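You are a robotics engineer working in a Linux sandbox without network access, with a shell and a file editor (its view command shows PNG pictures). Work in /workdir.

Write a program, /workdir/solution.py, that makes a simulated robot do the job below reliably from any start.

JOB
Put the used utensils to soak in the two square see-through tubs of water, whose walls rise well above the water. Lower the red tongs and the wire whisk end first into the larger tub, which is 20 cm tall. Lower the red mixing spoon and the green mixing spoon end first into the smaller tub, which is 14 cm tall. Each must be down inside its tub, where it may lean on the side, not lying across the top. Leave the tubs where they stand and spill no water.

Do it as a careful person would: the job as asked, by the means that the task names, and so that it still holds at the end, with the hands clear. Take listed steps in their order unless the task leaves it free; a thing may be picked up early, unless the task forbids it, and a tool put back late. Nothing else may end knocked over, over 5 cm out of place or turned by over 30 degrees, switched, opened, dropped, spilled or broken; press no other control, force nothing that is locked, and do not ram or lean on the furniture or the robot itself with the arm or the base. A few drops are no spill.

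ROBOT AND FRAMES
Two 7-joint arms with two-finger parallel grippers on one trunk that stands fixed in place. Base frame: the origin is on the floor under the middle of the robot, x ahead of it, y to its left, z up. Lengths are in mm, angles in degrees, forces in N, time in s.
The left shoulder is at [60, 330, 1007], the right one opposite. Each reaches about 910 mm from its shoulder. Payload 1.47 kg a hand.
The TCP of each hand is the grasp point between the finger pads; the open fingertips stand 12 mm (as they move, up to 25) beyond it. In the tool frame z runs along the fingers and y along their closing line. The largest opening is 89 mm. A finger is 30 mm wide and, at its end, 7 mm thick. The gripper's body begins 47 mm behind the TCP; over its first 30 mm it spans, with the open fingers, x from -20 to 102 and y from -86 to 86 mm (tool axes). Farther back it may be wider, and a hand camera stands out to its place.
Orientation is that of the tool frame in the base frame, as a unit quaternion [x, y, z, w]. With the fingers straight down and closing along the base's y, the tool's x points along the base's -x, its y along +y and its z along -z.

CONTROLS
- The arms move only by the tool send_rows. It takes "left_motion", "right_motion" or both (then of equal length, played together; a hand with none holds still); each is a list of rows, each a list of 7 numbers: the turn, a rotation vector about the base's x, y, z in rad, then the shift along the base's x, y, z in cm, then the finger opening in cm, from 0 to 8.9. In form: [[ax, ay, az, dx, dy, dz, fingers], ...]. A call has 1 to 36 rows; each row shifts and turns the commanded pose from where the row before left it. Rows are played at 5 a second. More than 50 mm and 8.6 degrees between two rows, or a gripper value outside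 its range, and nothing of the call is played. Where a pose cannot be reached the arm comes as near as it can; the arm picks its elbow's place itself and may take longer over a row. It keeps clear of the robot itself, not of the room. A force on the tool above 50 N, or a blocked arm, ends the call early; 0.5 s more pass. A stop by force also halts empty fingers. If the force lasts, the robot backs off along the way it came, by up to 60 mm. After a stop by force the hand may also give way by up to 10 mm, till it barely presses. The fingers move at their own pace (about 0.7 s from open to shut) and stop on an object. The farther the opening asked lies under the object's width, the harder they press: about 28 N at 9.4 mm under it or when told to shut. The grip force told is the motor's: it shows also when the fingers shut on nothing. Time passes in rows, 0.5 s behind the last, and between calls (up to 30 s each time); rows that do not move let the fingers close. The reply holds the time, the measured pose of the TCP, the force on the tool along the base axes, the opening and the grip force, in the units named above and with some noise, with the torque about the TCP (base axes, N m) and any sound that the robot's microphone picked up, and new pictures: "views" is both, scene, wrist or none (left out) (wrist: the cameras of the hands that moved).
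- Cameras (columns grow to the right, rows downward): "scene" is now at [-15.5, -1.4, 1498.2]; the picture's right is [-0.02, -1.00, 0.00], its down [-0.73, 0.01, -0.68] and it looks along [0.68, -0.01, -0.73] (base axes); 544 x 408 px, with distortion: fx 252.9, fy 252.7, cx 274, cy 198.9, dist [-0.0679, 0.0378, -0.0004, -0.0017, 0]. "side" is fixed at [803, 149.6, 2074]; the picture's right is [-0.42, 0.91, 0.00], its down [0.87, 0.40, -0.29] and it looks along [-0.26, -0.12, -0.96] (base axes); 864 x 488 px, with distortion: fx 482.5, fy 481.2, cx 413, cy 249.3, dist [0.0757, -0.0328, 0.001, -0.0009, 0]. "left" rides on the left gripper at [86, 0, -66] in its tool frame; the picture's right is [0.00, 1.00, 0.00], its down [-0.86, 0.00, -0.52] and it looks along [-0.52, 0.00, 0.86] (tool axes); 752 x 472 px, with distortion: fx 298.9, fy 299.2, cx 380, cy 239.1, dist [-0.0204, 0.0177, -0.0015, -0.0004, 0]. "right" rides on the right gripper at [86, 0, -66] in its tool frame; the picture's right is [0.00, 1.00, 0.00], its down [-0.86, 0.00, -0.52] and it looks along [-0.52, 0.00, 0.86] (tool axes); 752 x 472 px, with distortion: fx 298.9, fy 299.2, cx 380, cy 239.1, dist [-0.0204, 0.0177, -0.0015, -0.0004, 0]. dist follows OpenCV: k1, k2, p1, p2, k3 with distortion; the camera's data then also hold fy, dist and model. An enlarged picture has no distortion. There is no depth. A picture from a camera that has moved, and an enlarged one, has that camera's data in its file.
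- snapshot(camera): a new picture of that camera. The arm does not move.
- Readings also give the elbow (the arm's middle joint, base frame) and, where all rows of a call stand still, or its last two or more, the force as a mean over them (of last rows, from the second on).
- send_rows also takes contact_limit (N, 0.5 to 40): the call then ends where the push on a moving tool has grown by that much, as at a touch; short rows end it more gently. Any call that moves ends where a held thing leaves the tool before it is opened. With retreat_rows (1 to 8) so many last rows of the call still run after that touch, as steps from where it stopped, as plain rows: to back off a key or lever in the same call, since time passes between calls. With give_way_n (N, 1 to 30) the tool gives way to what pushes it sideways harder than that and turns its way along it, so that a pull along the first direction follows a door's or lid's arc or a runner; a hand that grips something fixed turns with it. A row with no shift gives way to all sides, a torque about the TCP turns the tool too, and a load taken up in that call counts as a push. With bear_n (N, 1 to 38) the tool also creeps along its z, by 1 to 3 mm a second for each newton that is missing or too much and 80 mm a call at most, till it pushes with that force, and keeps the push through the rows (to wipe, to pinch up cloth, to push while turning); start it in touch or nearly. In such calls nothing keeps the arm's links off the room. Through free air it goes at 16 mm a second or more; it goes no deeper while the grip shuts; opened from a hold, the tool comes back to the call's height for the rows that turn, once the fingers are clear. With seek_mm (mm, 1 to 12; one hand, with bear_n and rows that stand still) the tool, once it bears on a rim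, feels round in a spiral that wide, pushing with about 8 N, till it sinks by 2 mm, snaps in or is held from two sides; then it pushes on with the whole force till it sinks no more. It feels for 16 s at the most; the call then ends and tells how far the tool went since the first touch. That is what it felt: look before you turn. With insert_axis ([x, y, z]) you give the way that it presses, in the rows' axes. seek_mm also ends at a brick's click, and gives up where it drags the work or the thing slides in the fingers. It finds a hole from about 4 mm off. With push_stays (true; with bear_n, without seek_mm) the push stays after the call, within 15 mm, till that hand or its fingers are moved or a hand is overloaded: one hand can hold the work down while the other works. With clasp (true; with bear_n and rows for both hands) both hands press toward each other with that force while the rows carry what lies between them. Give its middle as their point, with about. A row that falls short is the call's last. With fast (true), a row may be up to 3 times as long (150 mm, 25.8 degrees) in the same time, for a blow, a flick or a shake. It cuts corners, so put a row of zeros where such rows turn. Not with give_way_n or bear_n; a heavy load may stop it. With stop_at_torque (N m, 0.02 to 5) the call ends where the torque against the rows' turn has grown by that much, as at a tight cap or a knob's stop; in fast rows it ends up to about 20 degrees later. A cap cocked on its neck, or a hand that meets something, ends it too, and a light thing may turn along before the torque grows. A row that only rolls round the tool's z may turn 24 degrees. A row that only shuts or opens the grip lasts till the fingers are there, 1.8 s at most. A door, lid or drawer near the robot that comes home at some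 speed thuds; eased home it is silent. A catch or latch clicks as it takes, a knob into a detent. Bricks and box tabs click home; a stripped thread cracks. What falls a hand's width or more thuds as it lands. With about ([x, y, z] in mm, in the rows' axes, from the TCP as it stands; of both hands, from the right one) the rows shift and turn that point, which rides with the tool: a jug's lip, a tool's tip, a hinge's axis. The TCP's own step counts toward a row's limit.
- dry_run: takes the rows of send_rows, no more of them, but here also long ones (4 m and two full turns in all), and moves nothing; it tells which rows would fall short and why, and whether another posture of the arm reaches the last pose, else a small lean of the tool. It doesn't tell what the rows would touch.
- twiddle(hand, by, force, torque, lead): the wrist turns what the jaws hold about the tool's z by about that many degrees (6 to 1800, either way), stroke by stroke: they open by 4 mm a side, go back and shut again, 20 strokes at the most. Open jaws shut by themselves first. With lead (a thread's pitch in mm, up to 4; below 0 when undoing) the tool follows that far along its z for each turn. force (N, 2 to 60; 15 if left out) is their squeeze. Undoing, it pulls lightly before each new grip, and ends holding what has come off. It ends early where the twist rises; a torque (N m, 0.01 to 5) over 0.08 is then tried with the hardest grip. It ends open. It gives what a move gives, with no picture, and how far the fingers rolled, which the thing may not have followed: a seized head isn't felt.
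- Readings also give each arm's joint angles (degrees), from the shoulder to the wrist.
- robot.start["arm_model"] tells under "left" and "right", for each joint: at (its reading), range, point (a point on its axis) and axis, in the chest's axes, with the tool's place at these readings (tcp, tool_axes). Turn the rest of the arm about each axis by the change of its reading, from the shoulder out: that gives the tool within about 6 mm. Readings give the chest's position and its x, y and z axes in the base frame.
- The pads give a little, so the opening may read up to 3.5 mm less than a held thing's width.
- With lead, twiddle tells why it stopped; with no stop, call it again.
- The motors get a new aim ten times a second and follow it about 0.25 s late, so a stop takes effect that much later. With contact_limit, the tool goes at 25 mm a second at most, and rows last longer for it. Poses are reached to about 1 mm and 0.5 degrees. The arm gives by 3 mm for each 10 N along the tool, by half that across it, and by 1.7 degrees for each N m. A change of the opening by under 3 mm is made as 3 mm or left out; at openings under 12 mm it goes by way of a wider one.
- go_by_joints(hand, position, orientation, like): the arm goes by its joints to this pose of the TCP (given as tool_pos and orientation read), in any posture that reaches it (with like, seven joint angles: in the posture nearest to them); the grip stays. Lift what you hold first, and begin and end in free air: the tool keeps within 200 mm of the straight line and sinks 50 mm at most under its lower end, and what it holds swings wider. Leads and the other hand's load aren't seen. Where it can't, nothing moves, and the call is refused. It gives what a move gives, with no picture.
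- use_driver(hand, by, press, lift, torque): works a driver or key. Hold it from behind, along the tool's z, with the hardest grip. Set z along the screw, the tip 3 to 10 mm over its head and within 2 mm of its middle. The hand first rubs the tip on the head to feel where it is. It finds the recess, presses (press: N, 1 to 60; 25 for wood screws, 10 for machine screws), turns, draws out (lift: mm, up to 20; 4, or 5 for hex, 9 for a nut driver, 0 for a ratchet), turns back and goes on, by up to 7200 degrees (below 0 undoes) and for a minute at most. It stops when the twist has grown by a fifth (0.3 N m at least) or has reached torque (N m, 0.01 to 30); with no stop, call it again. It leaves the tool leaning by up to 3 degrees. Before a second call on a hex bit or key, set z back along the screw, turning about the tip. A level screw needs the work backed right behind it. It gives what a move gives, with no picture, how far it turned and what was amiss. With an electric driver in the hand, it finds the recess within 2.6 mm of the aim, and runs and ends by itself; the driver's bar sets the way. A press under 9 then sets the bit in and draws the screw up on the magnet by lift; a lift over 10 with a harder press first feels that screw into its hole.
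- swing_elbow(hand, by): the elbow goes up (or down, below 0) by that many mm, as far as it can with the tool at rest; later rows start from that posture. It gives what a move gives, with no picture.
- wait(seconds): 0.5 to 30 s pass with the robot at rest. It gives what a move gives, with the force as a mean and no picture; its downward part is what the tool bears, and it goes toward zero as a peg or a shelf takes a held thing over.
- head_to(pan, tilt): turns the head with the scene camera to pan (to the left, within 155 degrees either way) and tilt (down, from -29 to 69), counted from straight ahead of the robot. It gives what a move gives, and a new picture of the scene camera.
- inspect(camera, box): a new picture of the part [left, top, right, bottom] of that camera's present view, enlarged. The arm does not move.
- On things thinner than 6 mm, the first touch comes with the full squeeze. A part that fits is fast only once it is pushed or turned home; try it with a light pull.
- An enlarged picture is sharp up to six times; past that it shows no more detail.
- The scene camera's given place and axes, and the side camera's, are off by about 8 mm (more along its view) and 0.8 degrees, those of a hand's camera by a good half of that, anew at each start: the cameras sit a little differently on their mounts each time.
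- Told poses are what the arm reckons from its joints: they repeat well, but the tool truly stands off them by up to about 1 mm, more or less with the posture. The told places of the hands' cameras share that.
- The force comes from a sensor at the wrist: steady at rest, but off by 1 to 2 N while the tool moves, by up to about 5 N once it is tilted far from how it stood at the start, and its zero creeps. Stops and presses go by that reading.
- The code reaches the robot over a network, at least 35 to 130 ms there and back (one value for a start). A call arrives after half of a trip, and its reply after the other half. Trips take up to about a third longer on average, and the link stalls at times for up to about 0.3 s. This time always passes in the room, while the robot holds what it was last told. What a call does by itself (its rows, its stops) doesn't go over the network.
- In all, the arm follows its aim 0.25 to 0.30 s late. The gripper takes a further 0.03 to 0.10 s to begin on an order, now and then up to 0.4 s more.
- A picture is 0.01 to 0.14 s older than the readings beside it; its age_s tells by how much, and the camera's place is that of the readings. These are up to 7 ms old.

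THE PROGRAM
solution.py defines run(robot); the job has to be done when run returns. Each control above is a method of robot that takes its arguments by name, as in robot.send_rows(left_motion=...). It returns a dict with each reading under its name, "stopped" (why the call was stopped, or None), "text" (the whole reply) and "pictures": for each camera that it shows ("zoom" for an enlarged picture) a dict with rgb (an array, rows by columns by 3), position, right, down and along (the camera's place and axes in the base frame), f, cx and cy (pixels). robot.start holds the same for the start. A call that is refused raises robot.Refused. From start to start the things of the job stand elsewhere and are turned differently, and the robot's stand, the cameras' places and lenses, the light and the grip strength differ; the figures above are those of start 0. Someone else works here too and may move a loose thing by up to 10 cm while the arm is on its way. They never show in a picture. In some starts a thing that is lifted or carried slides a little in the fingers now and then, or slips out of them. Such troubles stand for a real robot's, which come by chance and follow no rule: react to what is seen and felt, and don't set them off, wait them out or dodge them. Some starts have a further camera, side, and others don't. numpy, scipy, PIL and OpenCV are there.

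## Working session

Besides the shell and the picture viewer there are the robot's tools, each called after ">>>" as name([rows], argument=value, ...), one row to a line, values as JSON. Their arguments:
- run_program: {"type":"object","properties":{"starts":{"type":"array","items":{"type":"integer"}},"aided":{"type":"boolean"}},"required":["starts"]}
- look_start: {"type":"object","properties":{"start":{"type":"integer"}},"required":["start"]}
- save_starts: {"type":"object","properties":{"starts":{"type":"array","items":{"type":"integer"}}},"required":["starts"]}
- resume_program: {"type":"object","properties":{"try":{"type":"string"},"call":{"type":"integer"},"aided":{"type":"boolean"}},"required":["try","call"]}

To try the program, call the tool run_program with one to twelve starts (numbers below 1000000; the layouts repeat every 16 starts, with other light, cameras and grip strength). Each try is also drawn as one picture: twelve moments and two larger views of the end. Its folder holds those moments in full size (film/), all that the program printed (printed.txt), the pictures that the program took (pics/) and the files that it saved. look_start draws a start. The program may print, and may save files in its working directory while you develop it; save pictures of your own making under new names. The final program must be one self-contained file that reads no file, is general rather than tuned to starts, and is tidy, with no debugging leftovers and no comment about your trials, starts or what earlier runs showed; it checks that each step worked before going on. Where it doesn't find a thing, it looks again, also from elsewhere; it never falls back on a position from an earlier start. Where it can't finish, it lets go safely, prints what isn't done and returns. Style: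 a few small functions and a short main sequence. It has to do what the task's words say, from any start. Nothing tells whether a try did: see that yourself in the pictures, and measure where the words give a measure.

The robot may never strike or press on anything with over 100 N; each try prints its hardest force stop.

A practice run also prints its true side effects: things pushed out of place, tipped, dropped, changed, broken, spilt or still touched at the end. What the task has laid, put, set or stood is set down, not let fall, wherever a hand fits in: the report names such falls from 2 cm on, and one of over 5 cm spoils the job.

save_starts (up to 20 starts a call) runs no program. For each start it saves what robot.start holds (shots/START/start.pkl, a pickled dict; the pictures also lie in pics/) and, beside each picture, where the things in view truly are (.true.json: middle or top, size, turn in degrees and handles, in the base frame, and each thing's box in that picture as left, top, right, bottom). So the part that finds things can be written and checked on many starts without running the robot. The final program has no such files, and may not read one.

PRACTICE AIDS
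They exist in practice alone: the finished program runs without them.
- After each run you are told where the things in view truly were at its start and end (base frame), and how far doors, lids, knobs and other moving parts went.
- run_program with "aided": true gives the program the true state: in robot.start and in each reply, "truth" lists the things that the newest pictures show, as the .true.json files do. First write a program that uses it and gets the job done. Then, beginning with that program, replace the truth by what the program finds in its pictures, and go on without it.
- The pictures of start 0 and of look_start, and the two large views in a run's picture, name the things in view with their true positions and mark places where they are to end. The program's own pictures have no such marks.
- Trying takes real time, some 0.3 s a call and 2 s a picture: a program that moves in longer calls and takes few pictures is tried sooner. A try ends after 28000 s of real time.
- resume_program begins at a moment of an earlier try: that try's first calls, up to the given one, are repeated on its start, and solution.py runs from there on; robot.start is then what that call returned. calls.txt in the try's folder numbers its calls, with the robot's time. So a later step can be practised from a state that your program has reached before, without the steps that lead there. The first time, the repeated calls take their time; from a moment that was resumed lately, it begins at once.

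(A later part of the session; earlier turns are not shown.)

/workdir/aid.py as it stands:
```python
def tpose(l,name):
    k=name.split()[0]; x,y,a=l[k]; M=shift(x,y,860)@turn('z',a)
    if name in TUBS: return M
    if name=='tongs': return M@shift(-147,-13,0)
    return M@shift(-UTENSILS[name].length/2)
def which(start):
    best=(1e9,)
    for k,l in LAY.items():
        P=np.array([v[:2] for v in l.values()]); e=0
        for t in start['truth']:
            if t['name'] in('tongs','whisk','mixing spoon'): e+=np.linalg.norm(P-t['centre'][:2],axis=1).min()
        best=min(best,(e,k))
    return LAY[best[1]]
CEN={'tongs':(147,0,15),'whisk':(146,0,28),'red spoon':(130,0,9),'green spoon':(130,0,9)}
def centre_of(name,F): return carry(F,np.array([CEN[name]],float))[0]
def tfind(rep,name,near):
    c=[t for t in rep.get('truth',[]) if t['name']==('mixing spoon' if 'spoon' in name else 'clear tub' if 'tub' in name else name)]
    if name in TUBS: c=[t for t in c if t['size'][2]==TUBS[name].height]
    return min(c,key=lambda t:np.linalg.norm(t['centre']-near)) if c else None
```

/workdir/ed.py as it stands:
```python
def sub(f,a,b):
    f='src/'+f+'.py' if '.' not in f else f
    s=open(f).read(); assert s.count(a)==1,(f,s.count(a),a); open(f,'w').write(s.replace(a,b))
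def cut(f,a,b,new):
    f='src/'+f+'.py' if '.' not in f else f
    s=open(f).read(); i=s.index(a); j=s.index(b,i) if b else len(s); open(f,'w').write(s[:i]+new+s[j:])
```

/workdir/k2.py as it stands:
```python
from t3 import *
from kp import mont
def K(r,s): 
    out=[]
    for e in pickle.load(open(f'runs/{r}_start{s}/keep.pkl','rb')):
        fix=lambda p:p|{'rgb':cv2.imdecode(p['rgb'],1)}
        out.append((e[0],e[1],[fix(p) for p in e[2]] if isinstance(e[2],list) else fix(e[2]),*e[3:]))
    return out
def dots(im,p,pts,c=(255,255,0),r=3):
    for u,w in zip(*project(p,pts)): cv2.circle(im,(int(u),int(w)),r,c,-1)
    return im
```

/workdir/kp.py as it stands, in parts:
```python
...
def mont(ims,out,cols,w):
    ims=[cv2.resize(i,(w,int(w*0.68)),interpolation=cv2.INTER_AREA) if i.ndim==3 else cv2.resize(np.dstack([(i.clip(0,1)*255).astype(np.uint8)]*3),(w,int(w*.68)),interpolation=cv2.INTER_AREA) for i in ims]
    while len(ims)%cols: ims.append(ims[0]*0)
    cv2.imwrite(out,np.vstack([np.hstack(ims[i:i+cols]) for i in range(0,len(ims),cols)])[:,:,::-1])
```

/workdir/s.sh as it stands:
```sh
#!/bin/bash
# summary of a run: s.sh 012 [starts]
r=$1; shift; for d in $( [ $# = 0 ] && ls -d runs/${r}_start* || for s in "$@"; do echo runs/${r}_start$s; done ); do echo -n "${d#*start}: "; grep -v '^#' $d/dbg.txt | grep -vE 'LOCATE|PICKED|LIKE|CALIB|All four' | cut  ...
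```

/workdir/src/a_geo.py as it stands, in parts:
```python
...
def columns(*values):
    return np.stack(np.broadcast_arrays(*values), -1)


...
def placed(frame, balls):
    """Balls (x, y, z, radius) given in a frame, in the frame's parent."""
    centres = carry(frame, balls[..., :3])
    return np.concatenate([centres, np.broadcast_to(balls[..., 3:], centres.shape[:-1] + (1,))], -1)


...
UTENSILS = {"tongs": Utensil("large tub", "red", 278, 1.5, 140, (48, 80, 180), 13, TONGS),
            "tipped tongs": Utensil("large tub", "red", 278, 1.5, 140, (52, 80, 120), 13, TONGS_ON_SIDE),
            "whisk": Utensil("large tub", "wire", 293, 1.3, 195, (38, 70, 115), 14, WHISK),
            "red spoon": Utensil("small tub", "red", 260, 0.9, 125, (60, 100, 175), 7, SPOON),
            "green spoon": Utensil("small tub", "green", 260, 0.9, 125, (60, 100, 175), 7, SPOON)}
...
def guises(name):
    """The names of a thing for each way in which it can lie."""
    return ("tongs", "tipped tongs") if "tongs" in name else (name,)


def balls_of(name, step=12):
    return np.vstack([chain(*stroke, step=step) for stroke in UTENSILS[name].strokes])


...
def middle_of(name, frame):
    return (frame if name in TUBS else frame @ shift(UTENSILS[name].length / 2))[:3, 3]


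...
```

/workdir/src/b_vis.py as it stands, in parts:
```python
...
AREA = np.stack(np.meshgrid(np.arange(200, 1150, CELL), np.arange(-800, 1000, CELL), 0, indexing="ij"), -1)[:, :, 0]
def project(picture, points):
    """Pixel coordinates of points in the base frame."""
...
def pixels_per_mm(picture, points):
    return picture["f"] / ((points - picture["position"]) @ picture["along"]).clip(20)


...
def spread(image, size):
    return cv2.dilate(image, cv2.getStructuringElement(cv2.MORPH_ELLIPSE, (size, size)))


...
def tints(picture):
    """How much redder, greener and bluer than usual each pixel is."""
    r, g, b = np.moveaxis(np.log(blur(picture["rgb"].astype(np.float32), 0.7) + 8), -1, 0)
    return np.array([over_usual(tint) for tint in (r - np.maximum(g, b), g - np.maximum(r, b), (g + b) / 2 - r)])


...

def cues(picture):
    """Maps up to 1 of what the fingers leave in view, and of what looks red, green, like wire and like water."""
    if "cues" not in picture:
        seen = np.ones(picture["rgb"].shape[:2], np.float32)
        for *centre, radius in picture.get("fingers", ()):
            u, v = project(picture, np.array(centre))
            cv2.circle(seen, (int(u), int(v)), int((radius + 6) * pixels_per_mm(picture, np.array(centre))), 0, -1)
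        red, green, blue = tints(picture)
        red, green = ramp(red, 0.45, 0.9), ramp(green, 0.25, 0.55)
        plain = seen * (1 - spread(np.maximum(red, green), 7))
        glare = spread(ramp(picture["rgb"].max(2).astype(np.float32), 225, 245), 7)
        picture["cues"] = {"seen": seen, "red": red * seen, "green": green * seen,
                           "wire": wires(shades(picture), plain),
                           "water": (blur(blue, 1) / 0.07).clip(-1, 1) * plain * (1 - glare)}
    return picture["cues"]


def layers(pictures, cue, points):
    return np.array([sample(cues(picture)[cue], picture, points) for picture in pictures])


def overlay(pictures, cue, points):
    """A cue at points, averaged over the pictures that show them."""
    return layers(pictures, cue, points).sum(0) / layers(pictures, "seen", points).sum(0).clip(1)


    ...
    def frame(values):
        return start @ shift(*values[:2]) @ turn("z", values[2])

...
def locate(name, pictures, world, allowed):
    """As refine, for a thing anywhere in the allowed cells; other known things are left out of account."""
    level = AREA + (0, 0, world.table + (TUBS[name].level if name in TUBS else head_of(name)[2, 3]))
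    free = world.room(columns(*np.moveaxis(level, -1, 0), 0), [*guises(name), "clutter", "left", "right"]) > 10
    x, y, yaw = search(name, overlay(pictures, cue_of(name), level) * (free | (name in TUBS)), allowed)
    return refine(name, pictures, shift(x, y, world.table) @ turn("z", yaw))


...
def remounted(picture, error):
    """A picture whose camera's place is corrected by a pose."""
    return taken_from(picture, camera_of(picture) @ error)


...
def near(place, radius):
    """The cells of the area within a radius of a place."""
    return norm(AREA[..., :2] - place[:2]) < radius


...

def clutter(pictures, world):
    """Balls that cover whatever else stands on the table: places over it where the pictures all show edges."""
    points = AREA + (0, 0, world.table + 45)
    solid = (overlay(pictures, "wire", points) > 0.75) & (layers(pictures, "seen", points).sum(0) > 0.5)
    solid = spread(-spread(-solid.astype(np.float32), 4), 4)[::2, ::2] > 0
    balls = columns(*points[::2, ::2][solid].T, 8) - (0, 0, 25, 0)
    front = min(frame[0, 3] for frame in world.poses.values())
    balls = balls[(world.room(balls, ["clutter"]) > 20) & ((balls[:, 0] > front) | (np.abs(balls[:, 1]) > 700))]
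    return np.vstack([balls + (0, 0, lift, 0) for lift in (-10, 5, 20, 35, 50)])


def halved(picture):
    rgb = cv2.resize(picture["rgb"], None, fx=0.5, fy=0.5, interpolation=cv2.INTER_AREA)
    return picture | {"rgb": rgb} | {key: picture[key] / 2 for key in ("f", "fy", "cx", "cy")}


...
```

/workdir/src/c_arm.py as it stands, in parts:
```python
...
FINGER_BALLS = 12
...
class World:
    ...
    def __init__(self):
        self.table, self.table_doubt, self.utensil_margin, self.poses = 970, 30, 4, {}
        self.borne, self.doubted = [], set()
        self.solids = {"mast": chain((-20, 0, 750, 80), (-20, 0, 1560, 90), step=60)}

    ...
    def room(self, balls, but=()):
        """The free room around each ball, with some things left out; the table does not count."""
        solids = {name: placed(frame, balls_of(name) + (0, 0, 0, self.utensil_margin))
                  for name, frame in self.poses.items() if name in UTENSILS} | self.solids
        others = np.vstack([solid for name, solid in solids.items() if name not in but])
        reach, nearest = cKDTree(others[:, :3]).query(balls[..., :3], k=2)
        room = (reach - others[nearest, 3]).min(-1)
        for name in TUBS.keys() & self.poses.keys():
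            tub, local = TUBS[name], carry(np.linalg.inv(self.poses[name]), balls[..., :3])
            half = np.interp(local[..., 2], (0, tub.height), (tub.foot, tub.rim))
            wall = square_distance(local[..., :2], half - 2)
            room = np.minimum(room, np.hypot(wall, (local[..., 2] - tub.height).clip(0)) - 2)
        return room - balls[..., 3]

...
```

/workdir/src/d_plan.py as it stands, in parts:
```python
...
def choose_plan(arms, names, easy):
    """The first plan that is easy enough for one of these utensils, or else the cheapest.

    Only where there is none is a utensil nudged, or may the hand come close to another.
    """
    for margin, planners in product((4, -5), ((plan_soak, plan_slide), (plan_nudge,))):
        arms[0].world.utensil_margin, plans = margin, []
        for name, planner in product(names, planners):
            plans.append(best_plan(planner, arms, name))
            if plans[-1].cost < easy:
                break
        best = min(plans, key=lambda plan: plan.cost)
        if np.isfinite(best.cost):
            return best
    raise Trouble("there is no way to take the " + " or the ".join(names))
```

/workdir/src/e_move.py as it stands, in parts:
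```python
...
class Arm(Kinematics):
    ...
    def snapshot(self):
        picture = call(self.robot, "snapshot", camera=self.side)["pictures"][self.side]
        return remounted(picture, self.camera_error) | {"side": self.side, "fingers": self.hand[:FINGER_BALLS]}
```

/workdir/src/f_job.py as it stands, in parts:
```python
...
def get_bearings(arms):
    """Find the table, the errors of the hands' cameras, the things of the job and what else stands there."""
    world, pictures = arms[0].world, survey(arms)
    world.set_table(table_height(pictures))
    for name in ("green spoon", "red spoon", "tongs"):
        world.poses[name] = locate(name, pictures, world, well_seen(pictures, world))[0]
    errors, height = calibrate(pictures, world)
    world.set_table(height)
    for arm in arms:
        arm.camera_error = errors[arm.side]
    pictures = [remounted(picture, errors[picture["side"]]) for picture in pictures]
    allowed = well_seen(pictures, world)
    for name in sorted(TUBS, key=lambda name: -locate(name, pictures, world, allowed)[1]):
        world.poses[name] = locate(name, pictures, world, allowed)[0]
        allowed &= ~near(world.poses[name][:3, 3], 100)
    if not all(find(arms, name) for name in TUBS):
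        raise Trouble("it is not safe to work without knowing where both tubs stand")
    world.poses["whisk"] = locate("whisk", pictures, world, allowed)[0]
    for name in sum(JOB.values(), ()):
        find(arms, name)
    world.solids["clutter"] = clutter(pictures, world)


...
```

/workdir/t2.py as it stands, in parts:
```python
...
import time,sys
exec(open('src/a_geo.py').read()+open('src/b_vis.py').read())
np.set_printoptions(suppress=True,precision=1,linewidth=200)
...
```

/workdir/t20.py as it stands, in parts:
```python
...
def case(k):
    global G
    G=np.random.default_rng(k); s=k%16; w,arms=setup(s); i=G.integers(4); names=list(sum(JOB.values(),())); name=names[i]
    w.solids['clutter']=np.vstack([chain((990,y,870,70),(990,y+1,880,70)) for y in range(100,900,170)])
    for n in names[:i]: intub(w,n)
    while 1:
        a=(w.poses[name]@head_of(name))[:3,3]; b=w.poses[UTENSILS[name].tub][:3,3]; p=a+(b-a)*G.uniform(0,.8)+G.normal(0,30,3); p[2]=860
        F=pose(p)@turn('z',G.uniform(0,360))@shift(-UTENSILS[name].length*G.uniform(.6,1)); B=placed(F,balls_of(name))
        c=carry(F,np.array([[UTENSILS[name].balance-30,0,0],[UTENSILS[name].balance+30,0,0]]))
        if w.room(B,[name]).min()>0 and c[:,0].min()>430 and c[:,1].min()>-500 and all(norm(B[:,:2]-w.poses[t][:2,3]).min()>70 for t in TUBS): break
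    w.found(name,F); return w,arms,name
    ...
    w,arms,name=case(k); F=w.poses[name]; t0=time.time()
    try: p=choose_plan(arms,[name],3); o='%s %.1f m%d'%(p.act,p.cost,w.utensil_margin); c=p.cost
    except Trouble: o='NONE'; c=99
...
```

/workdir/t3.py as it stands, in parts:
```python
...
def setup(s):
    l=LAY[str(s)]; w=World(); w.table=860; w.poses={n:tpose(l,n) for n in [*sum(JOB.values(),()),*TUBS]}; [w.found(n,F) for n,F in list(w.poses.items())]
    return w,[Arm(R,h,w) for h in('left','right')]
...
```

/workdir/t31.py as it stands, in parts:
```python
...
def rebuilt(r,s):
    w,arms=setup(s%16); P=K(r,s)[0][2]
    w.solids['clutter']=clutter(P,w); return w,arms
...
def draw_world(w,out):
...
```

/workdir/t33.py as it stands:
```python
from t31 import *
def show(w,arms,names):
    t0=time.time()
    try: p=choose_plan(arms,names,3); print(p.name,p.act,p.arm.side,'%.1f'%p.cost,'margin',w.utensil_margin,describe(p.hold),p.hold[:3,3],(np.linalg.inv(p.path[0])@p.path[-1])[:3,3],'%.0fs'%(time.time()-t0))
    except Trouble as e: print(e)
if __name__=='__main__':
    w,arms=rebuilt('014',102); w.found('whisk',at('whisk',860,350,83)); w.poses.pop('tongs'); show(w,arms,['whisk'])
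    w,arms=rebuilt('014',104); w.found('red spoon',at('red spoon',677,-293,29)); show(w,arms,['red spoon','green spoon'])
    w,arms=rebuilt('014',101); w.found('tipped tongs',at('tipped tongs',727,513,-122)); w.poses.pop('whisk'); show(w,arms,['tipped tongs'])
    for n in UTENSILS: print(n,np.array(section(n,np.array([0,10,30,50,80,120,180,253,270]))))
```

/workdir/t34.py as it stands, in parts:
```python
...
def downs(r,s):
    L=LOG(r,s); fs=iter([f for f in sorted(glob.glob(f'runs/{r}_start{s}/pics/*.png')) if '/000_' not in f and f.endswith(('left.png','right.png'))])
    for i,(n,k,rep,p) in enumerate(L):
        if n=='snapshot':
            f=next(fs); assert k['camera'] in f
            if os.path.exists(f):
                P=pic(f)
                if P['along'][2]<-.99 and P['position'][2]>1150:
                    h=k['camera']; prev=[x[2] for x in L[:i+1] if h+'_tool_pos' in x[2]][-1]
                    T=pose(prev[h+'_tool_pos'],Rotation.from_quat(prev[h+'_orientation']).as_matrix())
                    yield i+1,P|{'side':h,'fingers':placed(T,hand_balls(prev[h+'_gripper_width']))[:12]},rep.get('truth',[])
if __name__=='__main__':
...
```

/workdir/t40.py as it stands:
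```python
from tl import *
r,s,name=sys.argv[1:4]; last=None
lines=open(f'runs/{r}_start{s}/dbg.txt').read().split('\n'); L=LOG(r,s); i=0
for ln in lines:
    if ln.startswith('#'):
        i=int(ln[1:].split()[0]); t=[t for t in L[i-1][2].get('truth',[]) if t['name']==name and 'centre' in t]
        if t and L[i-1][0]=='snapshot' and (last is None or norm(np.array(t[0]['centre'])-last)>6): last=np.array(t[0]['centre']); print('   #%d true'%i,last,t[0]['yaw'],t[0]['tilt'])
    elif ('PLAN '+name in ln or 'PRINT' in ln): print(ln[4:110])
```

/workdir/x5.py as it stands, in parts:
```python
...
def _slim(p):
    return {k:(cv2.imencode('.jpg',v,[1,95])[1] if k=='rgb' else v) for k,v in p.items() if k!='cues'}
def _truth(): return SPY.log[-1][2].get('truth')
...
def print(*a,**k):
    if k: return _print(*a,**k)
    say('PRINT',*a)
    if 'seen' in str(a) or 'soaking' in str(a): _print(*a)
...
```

View /workdir/my/a.png

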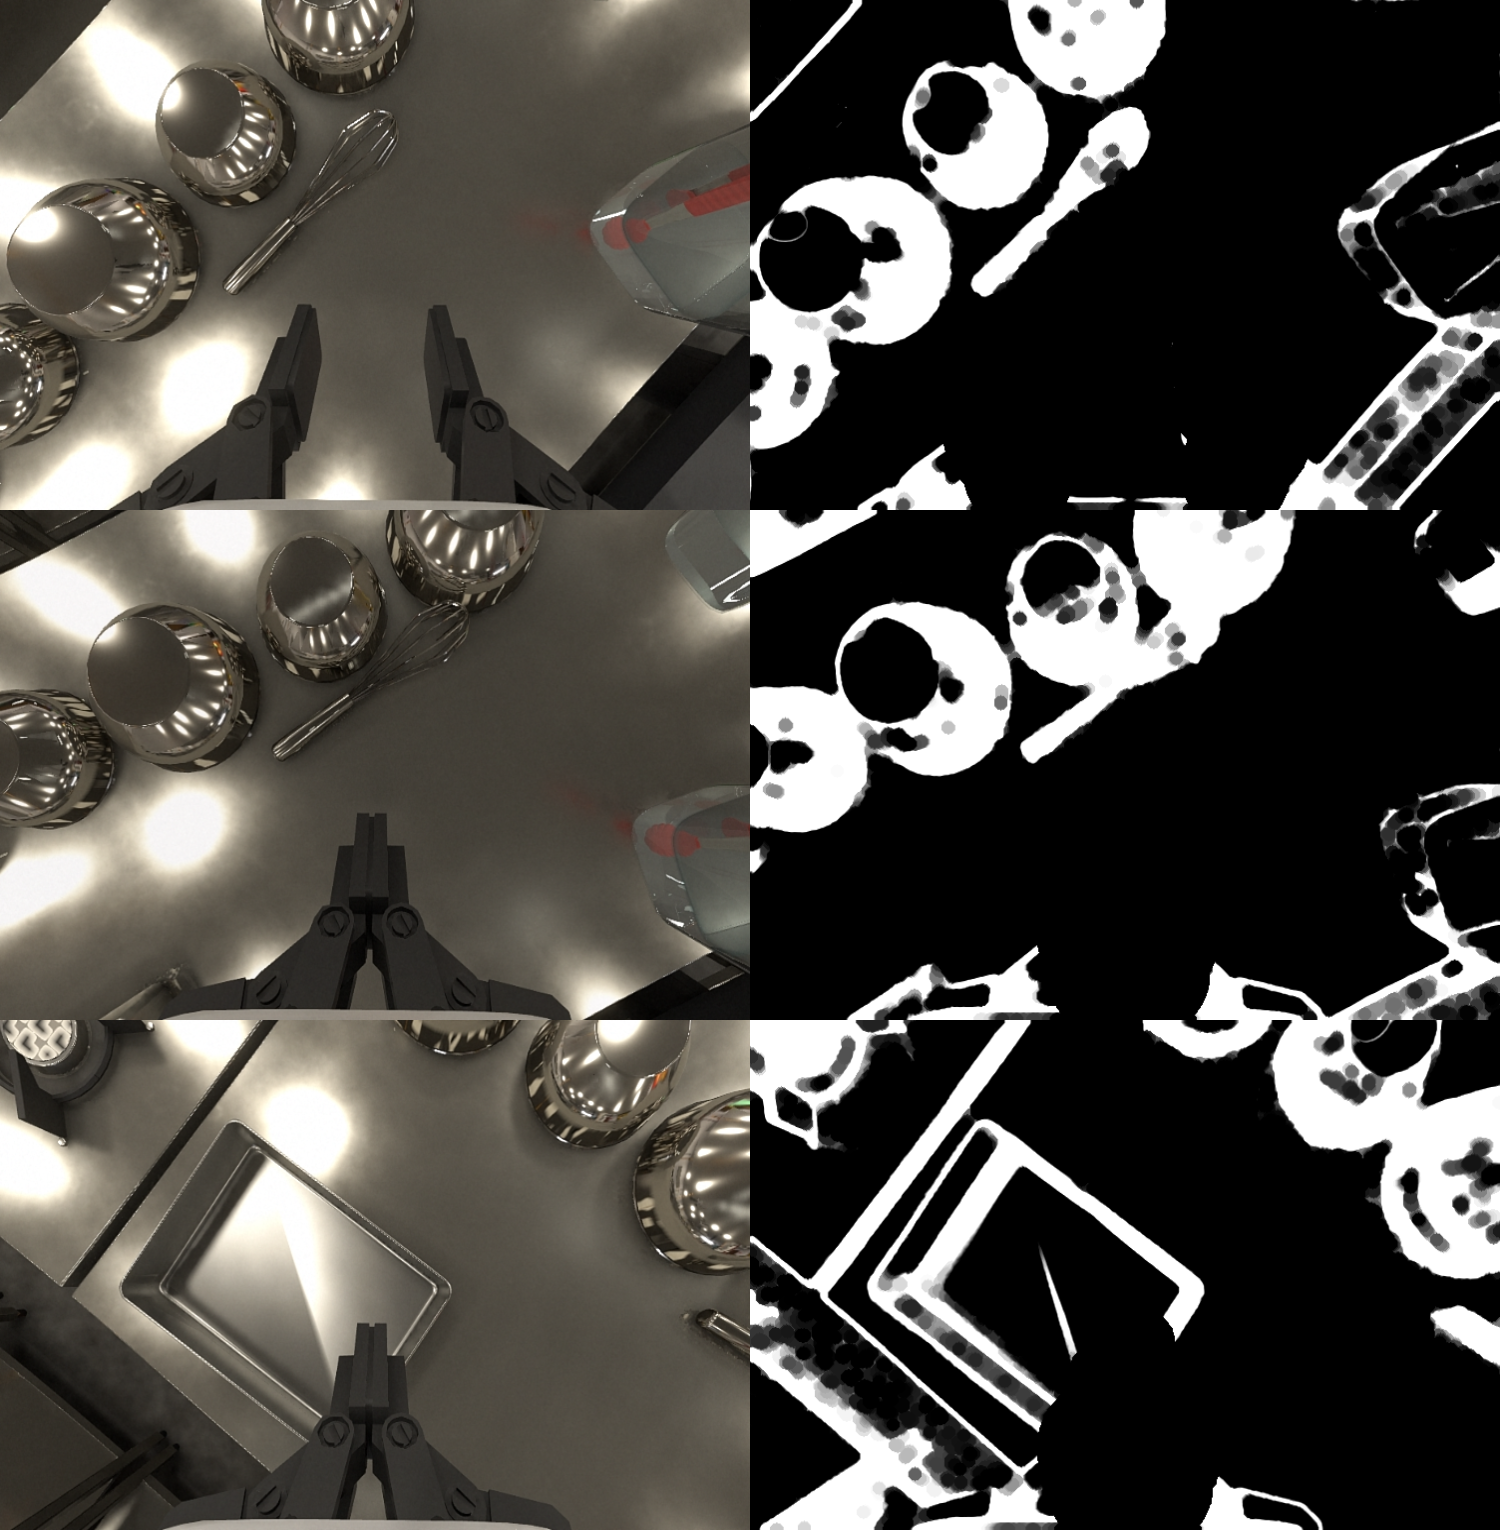

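```bash
cd /workdir && ./s.sh 020; grep -E 'PLAN|PICKED|STOP.*held|PRINT|LOCATE whisk' runs/020_start131/dbg.txt | cut -c1-190 | head -60
```

```text
120: | to/l 2.0 H-0 D+4 T | wh/l slide 2.0 | wh/l 2.0 H-2 D+1 T | re/r 0.7 H0 D-4 T | gr/r 1.9 H4 L H-2 L H2 L H-2 L H2 L H-2 L H2 L H-2 L H2 D-3 T | 866 
121: | to/l 2.0 H-0 D+10 T | wh/l 2.1 MOVED F | wh/l slide 2.1 | wh/l 1.9 H-4 L H-4 D-5 T | re/r 1.2 H-4 L H-4 D-25 free H8 L H8 D-2 T | gr/r 0.7 H0 D-3 T | 948 
122: | to/l slide 0.8 | to/l 1.1 SLIP22 F | TIPPED/r slide 3.7 | TIPPED/r tub 2.9 !! the tipped tongs is not seen in the hand t | TIPPED/r tub 3.8 SLIP11 t | to/l 0.9 SLIP36 F | to/l 4.4 H0 D+4 T | wh/l 2.9 SLIP20 F | wh/l 2.5 H-6 L H-6 D-2 T | re/r 1.8 H-6 L H-6 D+2 T | gr/r 1.7 H-2 D-7 T | 1468 
123: | to/l slide 0.8 | to/l 1.3 H-0 D-1 T | wh/l 1.7 H-2 D+10 T | re/l 0.6 H2 D+4 T | gr/r 1.1 H6 L H6 D-1 T | 793 
124: | to/l 2.7 H-0 D+4 T | wh/l slide 2.6 !! the fingers missed the whisk | wh/l slide 1.9 | wh/l 2.0 H0 D+2 T | re/r 0.4 H-2,15 L H2 L H4 D-0 T | gr/r 1.0 H-2 D-2 T | 874 
125: | to/l 2.3 H-0 D+6 T | wh/l slide 1.7 | wh/l 1.6 H-4 L H-4 D-2 T | re/r 0.2 H0 D+4 T | gr/r slide 1.8 | gr/r 0.8 H2 D+1 T | 902 
126: | to/l 3.0 H-4 L H-6 D+7 T | wh/l 2.0 SLIP11 F | wh/l 2.4 H2 D+80 H2 L H2 D-2 T | re/l 0.4 H-0 D+0 T | gr/r 0.7 H-6 L H-6 D-9 T | 797 
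127: | to/l 1.7 H0 D+1 T | wh/l 2.1 H-4 L H-2 D+65 H-2 L H-2 D-3 T | re/r 0.3 H-0 D+2 T | gr/r 0.4 H-2 D-1 T | 740 
128: | to/l 1.1 H-2 D+5 T | wh/l slide 2.3 !! the fingers missed the whisk | wh/l NUDGE 28.8 | wh/l NUDGE 30.9 !! there is no way to take the whisk | wh/l NUDGE 28.9 | wh/l 3.2 !! the fingers did not come down on the table beside the whisk F | wh/l 4.2 SED go_by_joints it found no way there; nothing moved !! go_by_joints was refused: it found no way there; nothing moved F !! no whisk to be seen on the table | re/r 0.8 H-2 D+4 T | gr/r 1.0 H-4 D-2 T !! Not seen in their tubs: whisk | 1357 
129: | to/l slide 1.9 | to/l 1.8 H0 D-19 T | wh/l slide 2.0 | wh/l 1.9 H-4 L H-4 D+0 T | re/r 2.3 H2 D-1 T | gr/r 0.7 H4 D-2 T | 1011 
130: | to/l 2.0 MOVED F | to/l 1.1 H-0 D+2 T | wh/l slide 1.8 | wh/l 1.7 H-0,5 D+7 T | re/r 0.3 H2 D+0 T | gr/r 1.3 SLIP30 F | gr/r slide 1.2 | gr/r slide 0.9 | gr/r 0.5 H2 D+32 H8 L H6 D-2 T | 1235 
131: | to/l slide 1.4 | to/l 1.0 H0 D+6 T | wh/l 1.8 SLIP11 F | wh/l 2.7 SLIP4 F | wh/l slide 4.3 | wh/l 1.9 SLIP22 F | wh/l slide 3.3 | wh/l 3.7 SLIP14 F | wh/l 4.1 SLIP23 F | wh/l NUDGE 32.2 | wh/l NUDGE 30.9 | wh/l NUDGE 30.4 !! there is no way to take the whisk | wh/l NUDGE 30.7 | wh/l NUDGE 34.2 | wh/l NUDGE 29.9 | re/r 0.4 !! the fingers did not come down on the table beside the red F | re/r 0.8 H0 D-1 T | gr/r 1.1 H-0 D-1 T !! Not seen in their tubs: whisk | 1974 
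    LOCATE whisk 7 score 0.71 shown 1.00 err 1 -1 1
    LOCATE whisk 1 score 0.93 shown 1.00 err 3 -0 0
    LOCATE whisk 1 score 0.92 shown 1.00 err 2 -0 0
    PLAN tongs left slide 1.4 s85 t7 r0 front
    PICKED tongs w 14.0 table 860.6
    LOCATE whisk 1 score 0.93 shown 1.00 err 2 1 0
    PLAN tongs left tub 1.0 s65 t25 r0 back
    PICKED tongs w 14.8 table 860.5
    LOCATE whisk 1 score 0.92 shown 1.00 err 2 0 0
    PLAN whisk left tub 1.8 s47 t20 r0 back
    PICKED whisk w 23.1 table 860.5
#123 send_rows left t=240.8 p=[688.0, 522.0, 995.8] F=[0.2, 0.1, 0.2] T=[0.0, 0.05, 0.02] w=0.0/21.0 q=[-11, 24, -7, 86, 0, 54, 70] STOP stopped in row 11 (left hand): the held thing left th
    PRINT the left hand did not get there: stopped in row 11 (left hand): the held thing left the tool; the commanded pose is now the measured one
    LOCATE whisk 1 score 0.91 shown 0.97 err 29 15 -12
    PLAN whisk left tub 2.7 s45 t25 r14 back
    PICKED whisk w 22.9 table 860.2
#150 send_rows left t=288.7 p=[631.3, 327.0, 1397.4] F=[0.6, -0.1, 1.6] T=[-0.16, 0.19, 0.09] w=0.0/20.6 q=[19, 2, 0, 74, -62, 73, 82] STOP stopped in row 4 (left hand): the held thing left 
    PRINT the left hand did not get there: stopped in row 4 (left hand): the held thing left the tool; the commanded pose is now the measured one
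    LOCATE whisk 1 score 0.40 shown 1.00 err 92 -109 125
    LOCATE whisk 7 score 0.53 shown 1.00 err 199 22 -57
    LOCATE whisk 1 score 0.69 shown 1.00 err 197 18 -58
    PLAN whisk left slide 4.3 s115 t-30 r14 back
    PICKED whisk w 18.7 table 860.0
    LOCATE whisk 1 score 0.89 shown 0.99 err 65 -76 -0
    PLAN whisk left tub 1.9 s47 t30 r0 back
    PICKED whisk w 23.1 table 860.7
#231 send_rows left t=425.4 p=[772.1, 375.4, 1085.1] F=[0.4, 0.1, 1.1] T=[-0.07, 0.14, 0.01] w=0.0/21.4 q=[8, 22, -11, 84, -12, 39, 65] STOP stopped in row 22 (left hand): the held thing lef
    PRINT the left hand did not get there: stopped in row 22 (left hand): the held thing left the tool; the commanded pose is now the measured one
    LOCATE whisk 1 score 0.92 shown 1.00 err 161 -44 -29
    LOCATE whisk 1 score 0.93 shown 1.00 err 159 -47 -31
    PLAN whisk left slide 3.3 s114 t-7 r14 back
    PICKED whisk w 19.2 table 860.3
    LOCATE whisk 1 score 0.88 shown 1.00 err 136 -68 25
    PLAN whisk left tub 3.7 s39 t30 r0 back
    PICKED whisk w 23.7 table 860.4
#292 send_rows left t=538.1 p=[782.7, 475.5, 978.1] F=[0.1, 0.7, 0.9] T=[-0.1, 0.09, -0.03] w=0.0/20.0 q=[-6, 35, -8, 76, 15, 42, 83] STOP stopped in row 14 (left hand): the held thing left 
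    PRINT the left hand did not get there: stopped in row 14 (left hand): the held thing left the tool; the commanded pose is now the measured one
    LOCATE whisk 1 score 0.86 shown 1.00 err 171 -37 11
    PLAN whisk left tub 4.1 s36 t25 r14 back
    PICKED whisk w 23.1 table 860.2
#320 send_rows left t=586.3 p=[860.5, 419.9, 1095.2] F=[1.1, 0.3, 1.8] T=[-0.11, 0.31, -0.02] w=0.0/19.8 q=[6, 36, -17, 74, -5, 16, 55] STOP stopped in row 23 (left hand): the held thing lef
    PRINT the left hand did not get there: stopped in row 23 (left hand): the held thing left the tool; the commanded pose is now the measured one
    LOCATE whisk 1 score 0.62 shown 1.00 err 261 17 -25
    LOCATE whisk 1 score 0.69 shown 1.00 err 260 16 -25
    PLAN whisk left nudge 32.2 s240 t-15 r34 front
    LOCATE whisk 1 score 0.36 shown 1.00 err 284 15 -16
    LOCATE whisk 7 score 0.37 shown 1.00 err -124 430 -8
    LOCATE whisk 1 score 0.39 shown 1.00 err -119 441 -6
    LOCATE whisk 7 score 0.30 shown 1.00 err 73 468 -8
    LOCATE whisk 1 score 0.41 shown 1.00 err 86 431 -14
    LOCATE whisk 7 score 0.23 shown 0.96 err -219 81 -19
    LOCATE whisk 1 score 0.39 shown 1.00 err -214 220 -11
    LOCATE whisk 7 score 0.37 shown 1.00 err -130 406 174
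    LOCATE whisk 1 score 0.45 shown 1.00 err -27 321 -104
    LOCATE whisk 1 score 0.51 shown 0.77 err -128 417 -14
    LOCATE whisk 1 score 0.36 shown 1.00 err -120 443 -7
    LOCATE whisk 7 score 0.32 shown 1.00 err 67 421 -14
    LOCATE whisk 1 score 0.44 shown 1.00 err 89 423 -13
    PLAN whisk left nudge 30.9 s269 t-25 r37 back
    LOCATE whisk 1 score 0.45 shown 1.00 err 87 417 -13
```

```bash
cd /workdir && cat runs/01[4-9]*/dbg.txt runs/020*/dbg.txt | grep 'LOCATE whisk 1' | awk '{print substr($5,1,3)}' | sort | uniq -c; grep 'LOCATE whisk 1 score 0.[0-7]' runs/01[4-9]*/dbg.txt runs/020*/dbg.txt | grep -v start128 | cut -c1-120 | head -40; python3 - <<'E'
from t3 import *
for s in range(16):
    w,_=setup(s)
    print(s,' '.join('%s(%.0f,%.0f,%.0f)'%(n[:3],*middle_of(n,F)[:2],np.degrees(np.arctan2(F[1,0],F[0,0]))) for n,F in w.poses.items()))
E
```

```text
      4 0.2
     10 0.3
     18 0.4
      3 0.5
      4 0.6
      6 0.7
     37 0.8
    141 0.9
runs/014_start101/dbg.txt:    LOCATE whisk 1 score 0.78 shown 0.94 err 17 14 -4
runs/016_start102/dbg.txt:    LOCATE whisk 1 score 0.72 shown 1.00 [817. 366.]
runs/020_start121/dbg.txt:    LOCATE whisk 1 score 0.74 shown 1.00 err 85 -61 -4
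runs/020_start121/dbg.txt:    LOCATE whisk 1 score 0.67 shown 1.00 err 80 -60 -4
runs/020_start125/dbg.txt:    LOCATE whisk 1 score 0.77 shown 1.00 err 2 -4 -0
runs/020_start127/dbg.txt:    LOCATE whisk 1 score 0.77 shown 1.00 err -2 2 -1
runs/020_start127/dbg.txt:    LOCATE whisk 1 score 0.78 shown 1.00 err 1 1 -1
runs/020_start131/dbg.txt:    LOCATE whisk 1 score 0.40 shown 1.00 err 92 -109 125
runs/020_start131/dbg.txt:    LOCATE whisk 1 score 0.69 shown 1.00 err 197 18 -58
runs/020_start131/dbg.txt:    LOCATE whisk 1 score 0.62 shown 1.00 err 261 17 -25
runs/020_start131/dbg.txt:    LOCATE whisk 1 score 0.69 shown 1.00 err 260 16 -25
runs/020_start131/dbg.txt:    LOCATE whisk 1 score 0.36 shown 1.00 err 284 15 -16
runs/020_start131/dbg.txt:    LOCATE whisk 1 score 0.39 shown 1.00 err -119 441 -6
runs/020_start131/dbg.txt:    LOCATE whisk 1 score 0.41 shown 1.00 err 86 431 -14
runs/020_start131/dbg.txt:    LOCATE whisk 1 score 0.39 shown 1.00 err -214 220 -11
runs/020_start131/dbg.txt:    LOCATE whisk 1 score 0.45 shown 1.00 err -27 321 -104
runs/020_start131/dbg.txt:    LOCATE whisk 1 score 0.51 shown 0.77 err -128 417 -14
runs/020_start131/dbg.txt:    LOCATE whisk 1 score 0.36 shown 1.00 err -120 443 -7
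runs/020_start131/dbg.txt:    LOCATE whisk 1 score 0.44 shown 1.00 err 89 423 -13
runs/020_start131/dbg.txt:    LOCATE whisk 1 score 0.45 shown 1.00 err 87 417 -13
runs/020_start131/dbg.txt:    LOCATE whisk 1 score 0.45 shown 1.00 err 79 460 -17
runs/020_start131/dbg.txt:    LOCATE whisk 1 score 0.45 shown 1.00 err 88 416 -13
runs/020_start131/dbg.txt:    LOCATE whisk 1 score 0.46 shown 1.00 err 87 420 -13
runs/020_start131/dbg.txt:    LOCATE whisk 1 score 0.46 shown 1.00 err 87 415 -13
0 ton(567,355,-99) whi(818,303,-97) red(614,-317,6) gre(506,-435,12) lar(516,52,-9) sma(836,-152,-167)
1 ton(596,175,109) whi(599,552,-120) red(671,-236,-2) gre(599,-388,-23) lar(780,71,-127) sma(535,-98,-21)
2 ton(597,333,-174) whi(654,539,-172) red(564,-190,174) gre(538,-318,-12) lar(429,148,179) sma(651,42,-24)
3 ton(803,183,1) whi(666,436,-74) red(610,-290,0) gre(635,-425,-150) lar(538,62,79) sma(863,-199,61)
4 ton(605,246,13) whi(693,517,13) red(466,-191,-111) gre(707,-387,29) lar(546,90,-104) sma(678,-121,103)
5 ton(680,274,177) whi(607,464,-81) red(508,-246,0) gre(728,-321,92) lar(654,131,179) sma(582,-102,110)
6 ton(504,109,80) whi(806,364,88) red(560,-290,0) gre(578,-434,168) lar(650,56,-79) sma(802,-230,-158)
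7 ton(669,246,-176) whi(715,404,20) red(561,-275,1) gre(782,-385,13) lar(496,91,3) sma(611,-100,179)
8 ton(654,331,-6) whi(687,481,-161) red(668,-215,-4) gre(664,-320,-163) lar(636,149,94) sma(633,-49,-80)
9 ton(587,212,0) whi(712,333,-10) red(736,-248,91) gre(592,-453,18) lar(596,83,163) sma(565,-156,-98)
10 ton(645,220,3) whi(653,533,36) red(512,-344,174) gre(533,-474,-3) lar(478,78,-82) sma(577,-198,69)
11 ton(645,250,5) whi(592,477,84) red(514,-221,-3) gre(455,-361,160) lar(511,106,14) sma(580,-100,-90)
12 ton(637,261,0) whi(645,400,-156) red(589,-253,-171) gre(690,-386,24) lar(761,107,-9) sma(848,-124,22)
13 ton(593,323,-172) whi(550,645,-98) red(532,-80,85) gre(762,-303,177) lar(704,151,-88) sma(668,-40,-85)
14 ton(528,341,5) whi(555,607,-68) red(560,-190,0) gre(674,-262,177) lar(607,177,150) sma(601,-33,90)
15 ton(619,249,12) whi(549,592,150) red(624,-244,0) gre(639,-388,28) lar(630,100,-90) sma(804,-89,76)
```

```bash
cd /workdir && cp -r src src_v4 && cat ed.py && python3 - <<'E'
from ed import *
f='src/b_vis.py'
cut(f,'def cues(picture):','        red, green, blue = tints(picture)','''def uncovered(picture, balls):
    """An image that is 0 where a picture shows these balls, and 1 elsewhere."""
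    image, centres = np.ones(picture["rgb"].shape[:2], np.float32), balls[:, :3]
    for u, v, radius in zip(*project(picture, centres), balls[:, 3] * pixels_per_mm(picture, centres)):
        cv2.circle(image, (round(u), round(v)), round(radius), 0, -1)
    return image


def cues(picture):
    """Maps up to 1 of what the fingers leave in view, and of what looks red, green, like wire and like water."""
    if "cues" not in picture:
        seen = uncovered(picture, picture["fingers"] + (0, 0, 0, 6))
''')
sub(f,'''        plain = seen * (1 - spread(np.maximum(red, green), 7))
''','''        plain = seen * (1 - spread(np.maximum(red, green), 7)) * uncovered(picture, picture["clutter"])
''')
cut(f,'def clutter(pictures, world):','def halved','''def clutter(pictures, world):
    """Balls that cover whatever else stands on the table: places over it where the pictures all show edges."""
    def solid(height):
        points = AREA + (0, 0, world.table + height)
        return (overlay(pictures, "wire", points) > 0.75) & (layers(pictures, "seen", points).sum(0) > 0.5)

    outline = spread(-spread(-solid(45).astype(np.float32), 4), 4) > 0
    balls = np.vstack([columns(*AREA[::2, ::2][(outline & solid(height))[::2, ::2]].T, 5)
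                       + (0, 0, world.table + height, 0) for height in (10, 25, 40, 55, 70)])
    front = min(frame[0, 3] for frame in world.poses.values())
    return balls[(world.room(balls, ["clutter"]) > 25) & ((balls[:, 0] > front) | (np.abs(balls[:, 1]) > 700))]


''')
E
grep -n "def uncovered" -A 28 src/b_vis.py
```

```text
def sub(f,a,b):
    f='src/'+f+'.py' if '.' not in f else f
    s=open(f).read(); assert s.count(a)==1,(f,s.count(a),a); open(f,'w').write(s.replace(a,b))
def cut(f,a,b,new):
    f='src/'+f+'.py' if '.' not in f else f
    s=open(f).read(); i=s.index(a); j=s.index(b,i) if b else len(s); open(f,'w').write(s[:i]+new+s[j:])
63:def uncovered(picture, balls):
64-    """An image that is 0 where a picture shows these balls, and 1 elsewhere."""
65-    image, centres = np.ones(picture["rgb"].shape[:2], np.float32), balls[:, :3]
66-    for u, v, radius in zip(*project(picture, centres), balls[:, 3] * pixels_per_mm(picture, centres)):
67-        cv2.circle(image, (round(u), round(v)), round(radius), 0, -1)
68-    return image
69-
70-
71-def cues(picture):
72-    """Maps up to 1 of what the fingers leave in view, and of what looks red, green, like wire and like water."""
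73-    if "cues" not in picture:
74-        seen = uncovered(picture, picture["fingers"] + (0, 0, 0, 6))
75-        red, green, blue = tints(picture)
76-        red, green = ramp(red, 0.45, 0.9), ramp(green, 0.25, 0.55)
77-        plain = seen * (1 - spread(np.maximum(red, green), 7)) * uncovered(picture, picture["clutter"])
78-        glare = spread(ramp(picture["rgb"].max(2).astype(np.float32), 225, 245), 7)
79-        picture["cues"] = {"seen": seen, "red": red * seen, "green": green * seen,
80-                           "wire": wires(shades(picture), plain),
81-                           "water": (blur(blue, 1) / 0.07).clip(-1, 1) * plain * (1 - glare)}
82-    return picture["cues"]
83-
84-
85-def layers(pictures, cue, points):
86-    return np.array([sample(cues(picture)[cue], picture, points) for picture in pictures])
87-
88-
89-def overlay(pictures, cue, points):
90-    """A cue at points, averaged over the pictures that show them."""
91-    return layers(pictures, cue, points).sum(0) / layers(pictures, "seen", points).sum(0).clip(1)
```

```bash
cd /workdir && python3 - <<'E'
from ed import *
sub('b_vis','''[::2, ::2]].T, 5)''','''[::2, ::2]].T, 6)''')
sub('c_arm','''        self.table, self.table_doubt, self.utensil_margin, self.poses = 970, 30, 4, {}
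        self.borne, self.doubted = [], set()
''','''        self.table, self.table_doubt, self.margin, self.poses = 970, 30, 4, {}
        self.borne, self.doubted, self.clutter = [], set(), np.zeros((0, 4))
''')
sub('c_arm','''        solids = {name: placed(frame, balls_of(name) + (0, 0, 0, self.utensil_margin))
                  for name, frame in self.poses.items() if name in UTENSILS} | self.solids
''','''        loose = {name: placed(frame, balls_of(name)) for name, frame in self.poses.items() if name in UTENSILS}
        loose["clutter"] = self.clutter
        solids = {name: solid + (0, 0, 0, self.margin) for name, solid in loose.items()} | self.solids
''')
sub('d_plan','arms[0].world.utensil_margin, plans','arms[0].world.margin, plans')
sub('d_plan','or may the hand come close to another.','or may the hand come close to other things.')
sub('e_move','''        return remounted(picture, self.camera_error) | {"side": self.side, "fingers": self.hand[:FINGER_BALLS]}
''','''        known = {"side": self.side, "fingers": self.hand[:FINGER_BALLS], "clutter": self.world.clutter}
        return remounted(picture, self.camera_error) | known
''')
sub('f_job','world.solids["clutter"] = clutter','world.clutter = clutter')
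E
sed -i "s/w.solids\['clutter'\]/w.clutter/g; s/utensil_margin/margin/" t31.py t33.py t20.py t40.py
sed -i "s/fix=lambda p:p|{/fix=lambda p:{'clutter':np.zeros((0,4))}|p|{/" k2.py
sed -i "s/yield i+1,P|{'side':h,/yield i+1,P|{'clutter':np.zeros((0,4)),'side':h,/" t34.py
sed -i "s/if k!='cues'/if k not in('cues','clutter')/" x5.py
cat > t41.py <<'E'
from t34 import *
from t31 import rebuilt
ims=[]
for r,s,I in (('020',128,(98,119,142)),('020',131,None)):
    w,arms=rebuilt(r,s); print(len(w.clutter))
    D={i:(P,T) for i,P,T in downs(r,s)}
    if I is None:
        I=[i for i,(P,T) in D.items() if P['position'][0]>760 and 300<P['position'][1]<560]; print(I); I=I[-3:]
    for i in I:
        P,T=D[i]; P=P|{'clutter':w.clutter}; t=[t for t in T if t['name']=='whisk']
        c=np.array(t[0]['centre']) if t else P['position']
        F,sc,sh=locate('whisk',[P],w,near(c,130)); print(i,'%.2f %.2f'%(sc,sh),middle_of('whisk',F),c,'%.0f'%np.degrees(np.arctan2(F[1,0],F[0,0])),t and t[0].get('turn'))
        im=P['rgb'].copy(); im[uncovered(P,w.clutter)==0,2]=200
        dots(im,P,placed(F,balls_of('whisk'))[:,:3],r=1)
        ims+=[im,cues(P)['wire']]
mont(ims,'my/a.png',4,450)
E
python3 t41.py
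```

```text
5929
98 0.87 1.00 [870. 351. 860.] [876. 349. 888.] -93 None
119 0.75 1.00 [894. 350. 860.] [902. 349. 888.] -84 None
142 0.41 0.68 [861. 456. 860.] [902. 349. 888.] 85 None
4674
[180, 244, 273, 330, 333, 357]
330 0.85 1.00 [928. 454. 860.] [934. 450. 884.] -99 None
333 0.86 1.00 [926. 451. 860.] [934. 450. 884.] -99 None
357 0.61 1.00 [949. 450. 860.] [957. 451. 884.] -89 None
```

View /workdir/my/a.png

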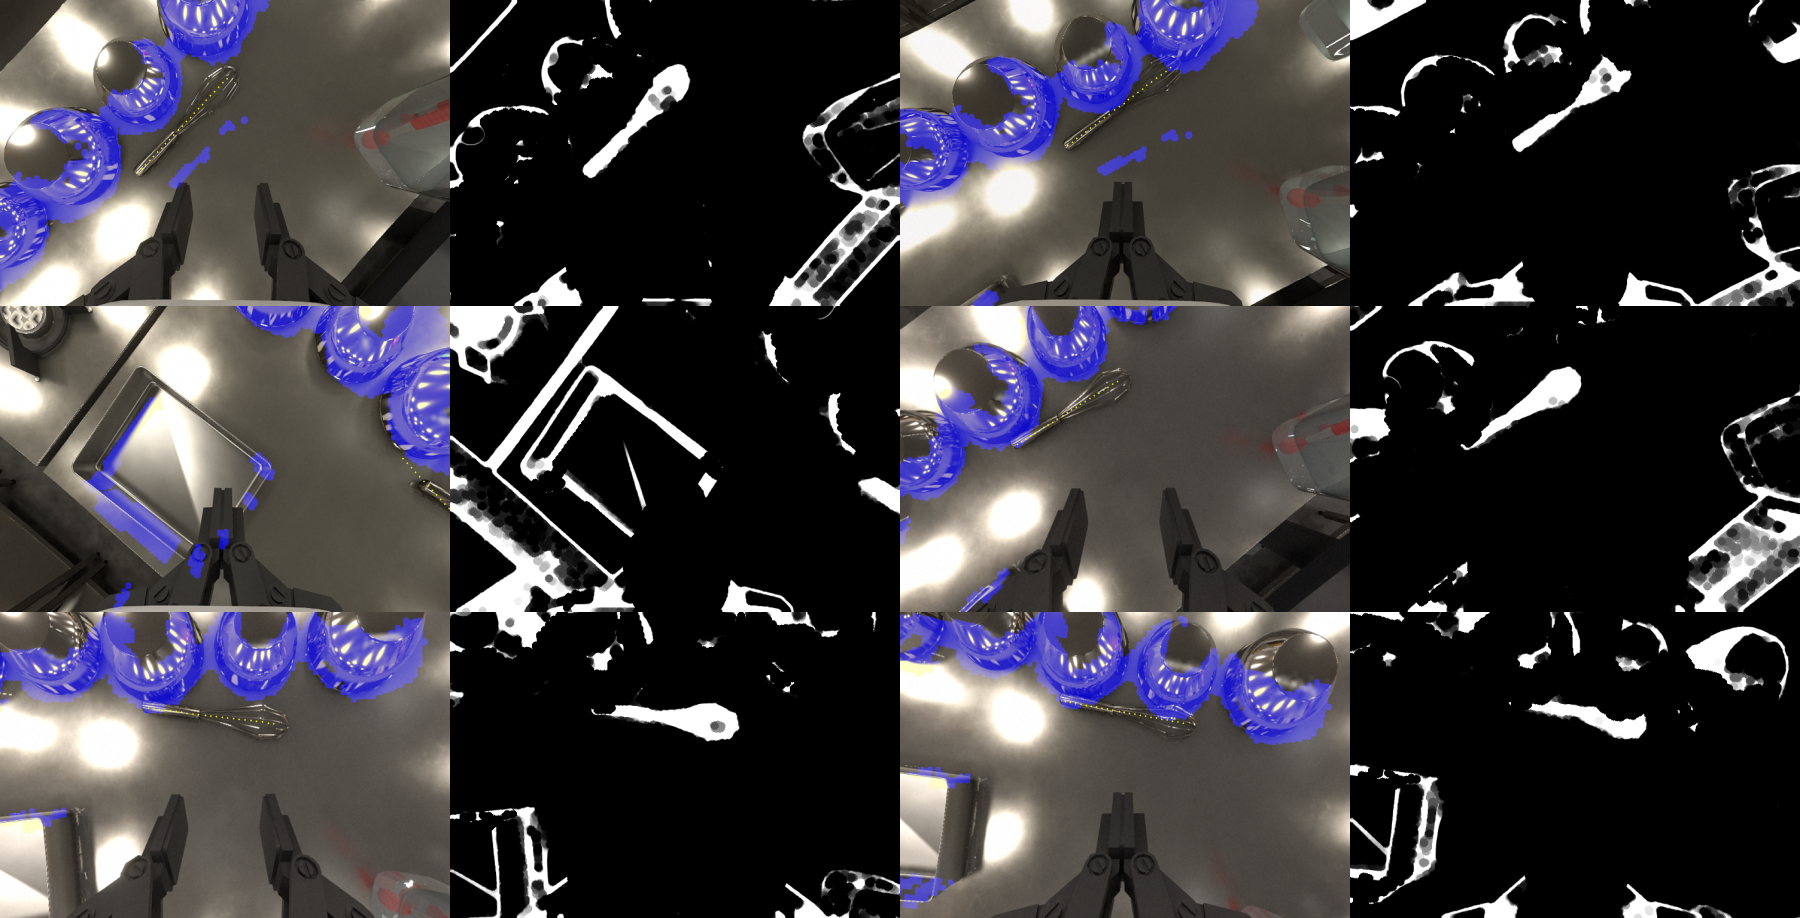

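```bash
cd /workdir && python3 - <<'E'
from ed import *
cut('b_vis','def clutter(pictures, world):','def halved','''def clutter(pictures, world):
    """Balls that cover whatever else stands on the table: places over it where the pictures all show edges."""
    def solid(height):
        points = AREA + (0, 0, world.table + height)
        return (overlay(pictures, "wire", points) > 0.75) & (layers(pictures, "seen", points).sum(0) > 0.5)

    def balls(height):
        return columns(AREA[..., 0], AREA[..., 1], world.table + height, 6)

    front = min(frame[0, 3] for frame in world.poses.values())
    outline = (spread(-spread(-solid(45).astype(np.float32), 4), 4) > 0) & (world.room(balls(20)) > 22)
    outline &= (AREA[..., 0] > front) | (np.abs(AREA[..., 1]) > 700)
    return np.vstack([balls(height)[::2, ::2][(outline & solid(height))[::2, ::2]] for height in range(10, 80, 15)])


''')
sub('b_vis','''    free = world.room(columns(*np.moveaxis(level, -1, 0), 0), [*guises(name), "clutter", "left", "right"]) > 10
''','''    free = world.room(columns(*np.moveaxis(level, -1, 0), 0), [*guises(name), "clutter", "left", "right"]) > 10
''')
E
cat > t42.py <<'E'
from t31 import *
ims=[]
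for s in range(120,132):
    w,arms=rebuilt('020',s); draw_world(w,'my/b.png'); ims.append(cv2.imread('my/b.png'))
mont(ims,'my/a.png',3,620)
E
python3 t42.py
```

```text
(no output)
```

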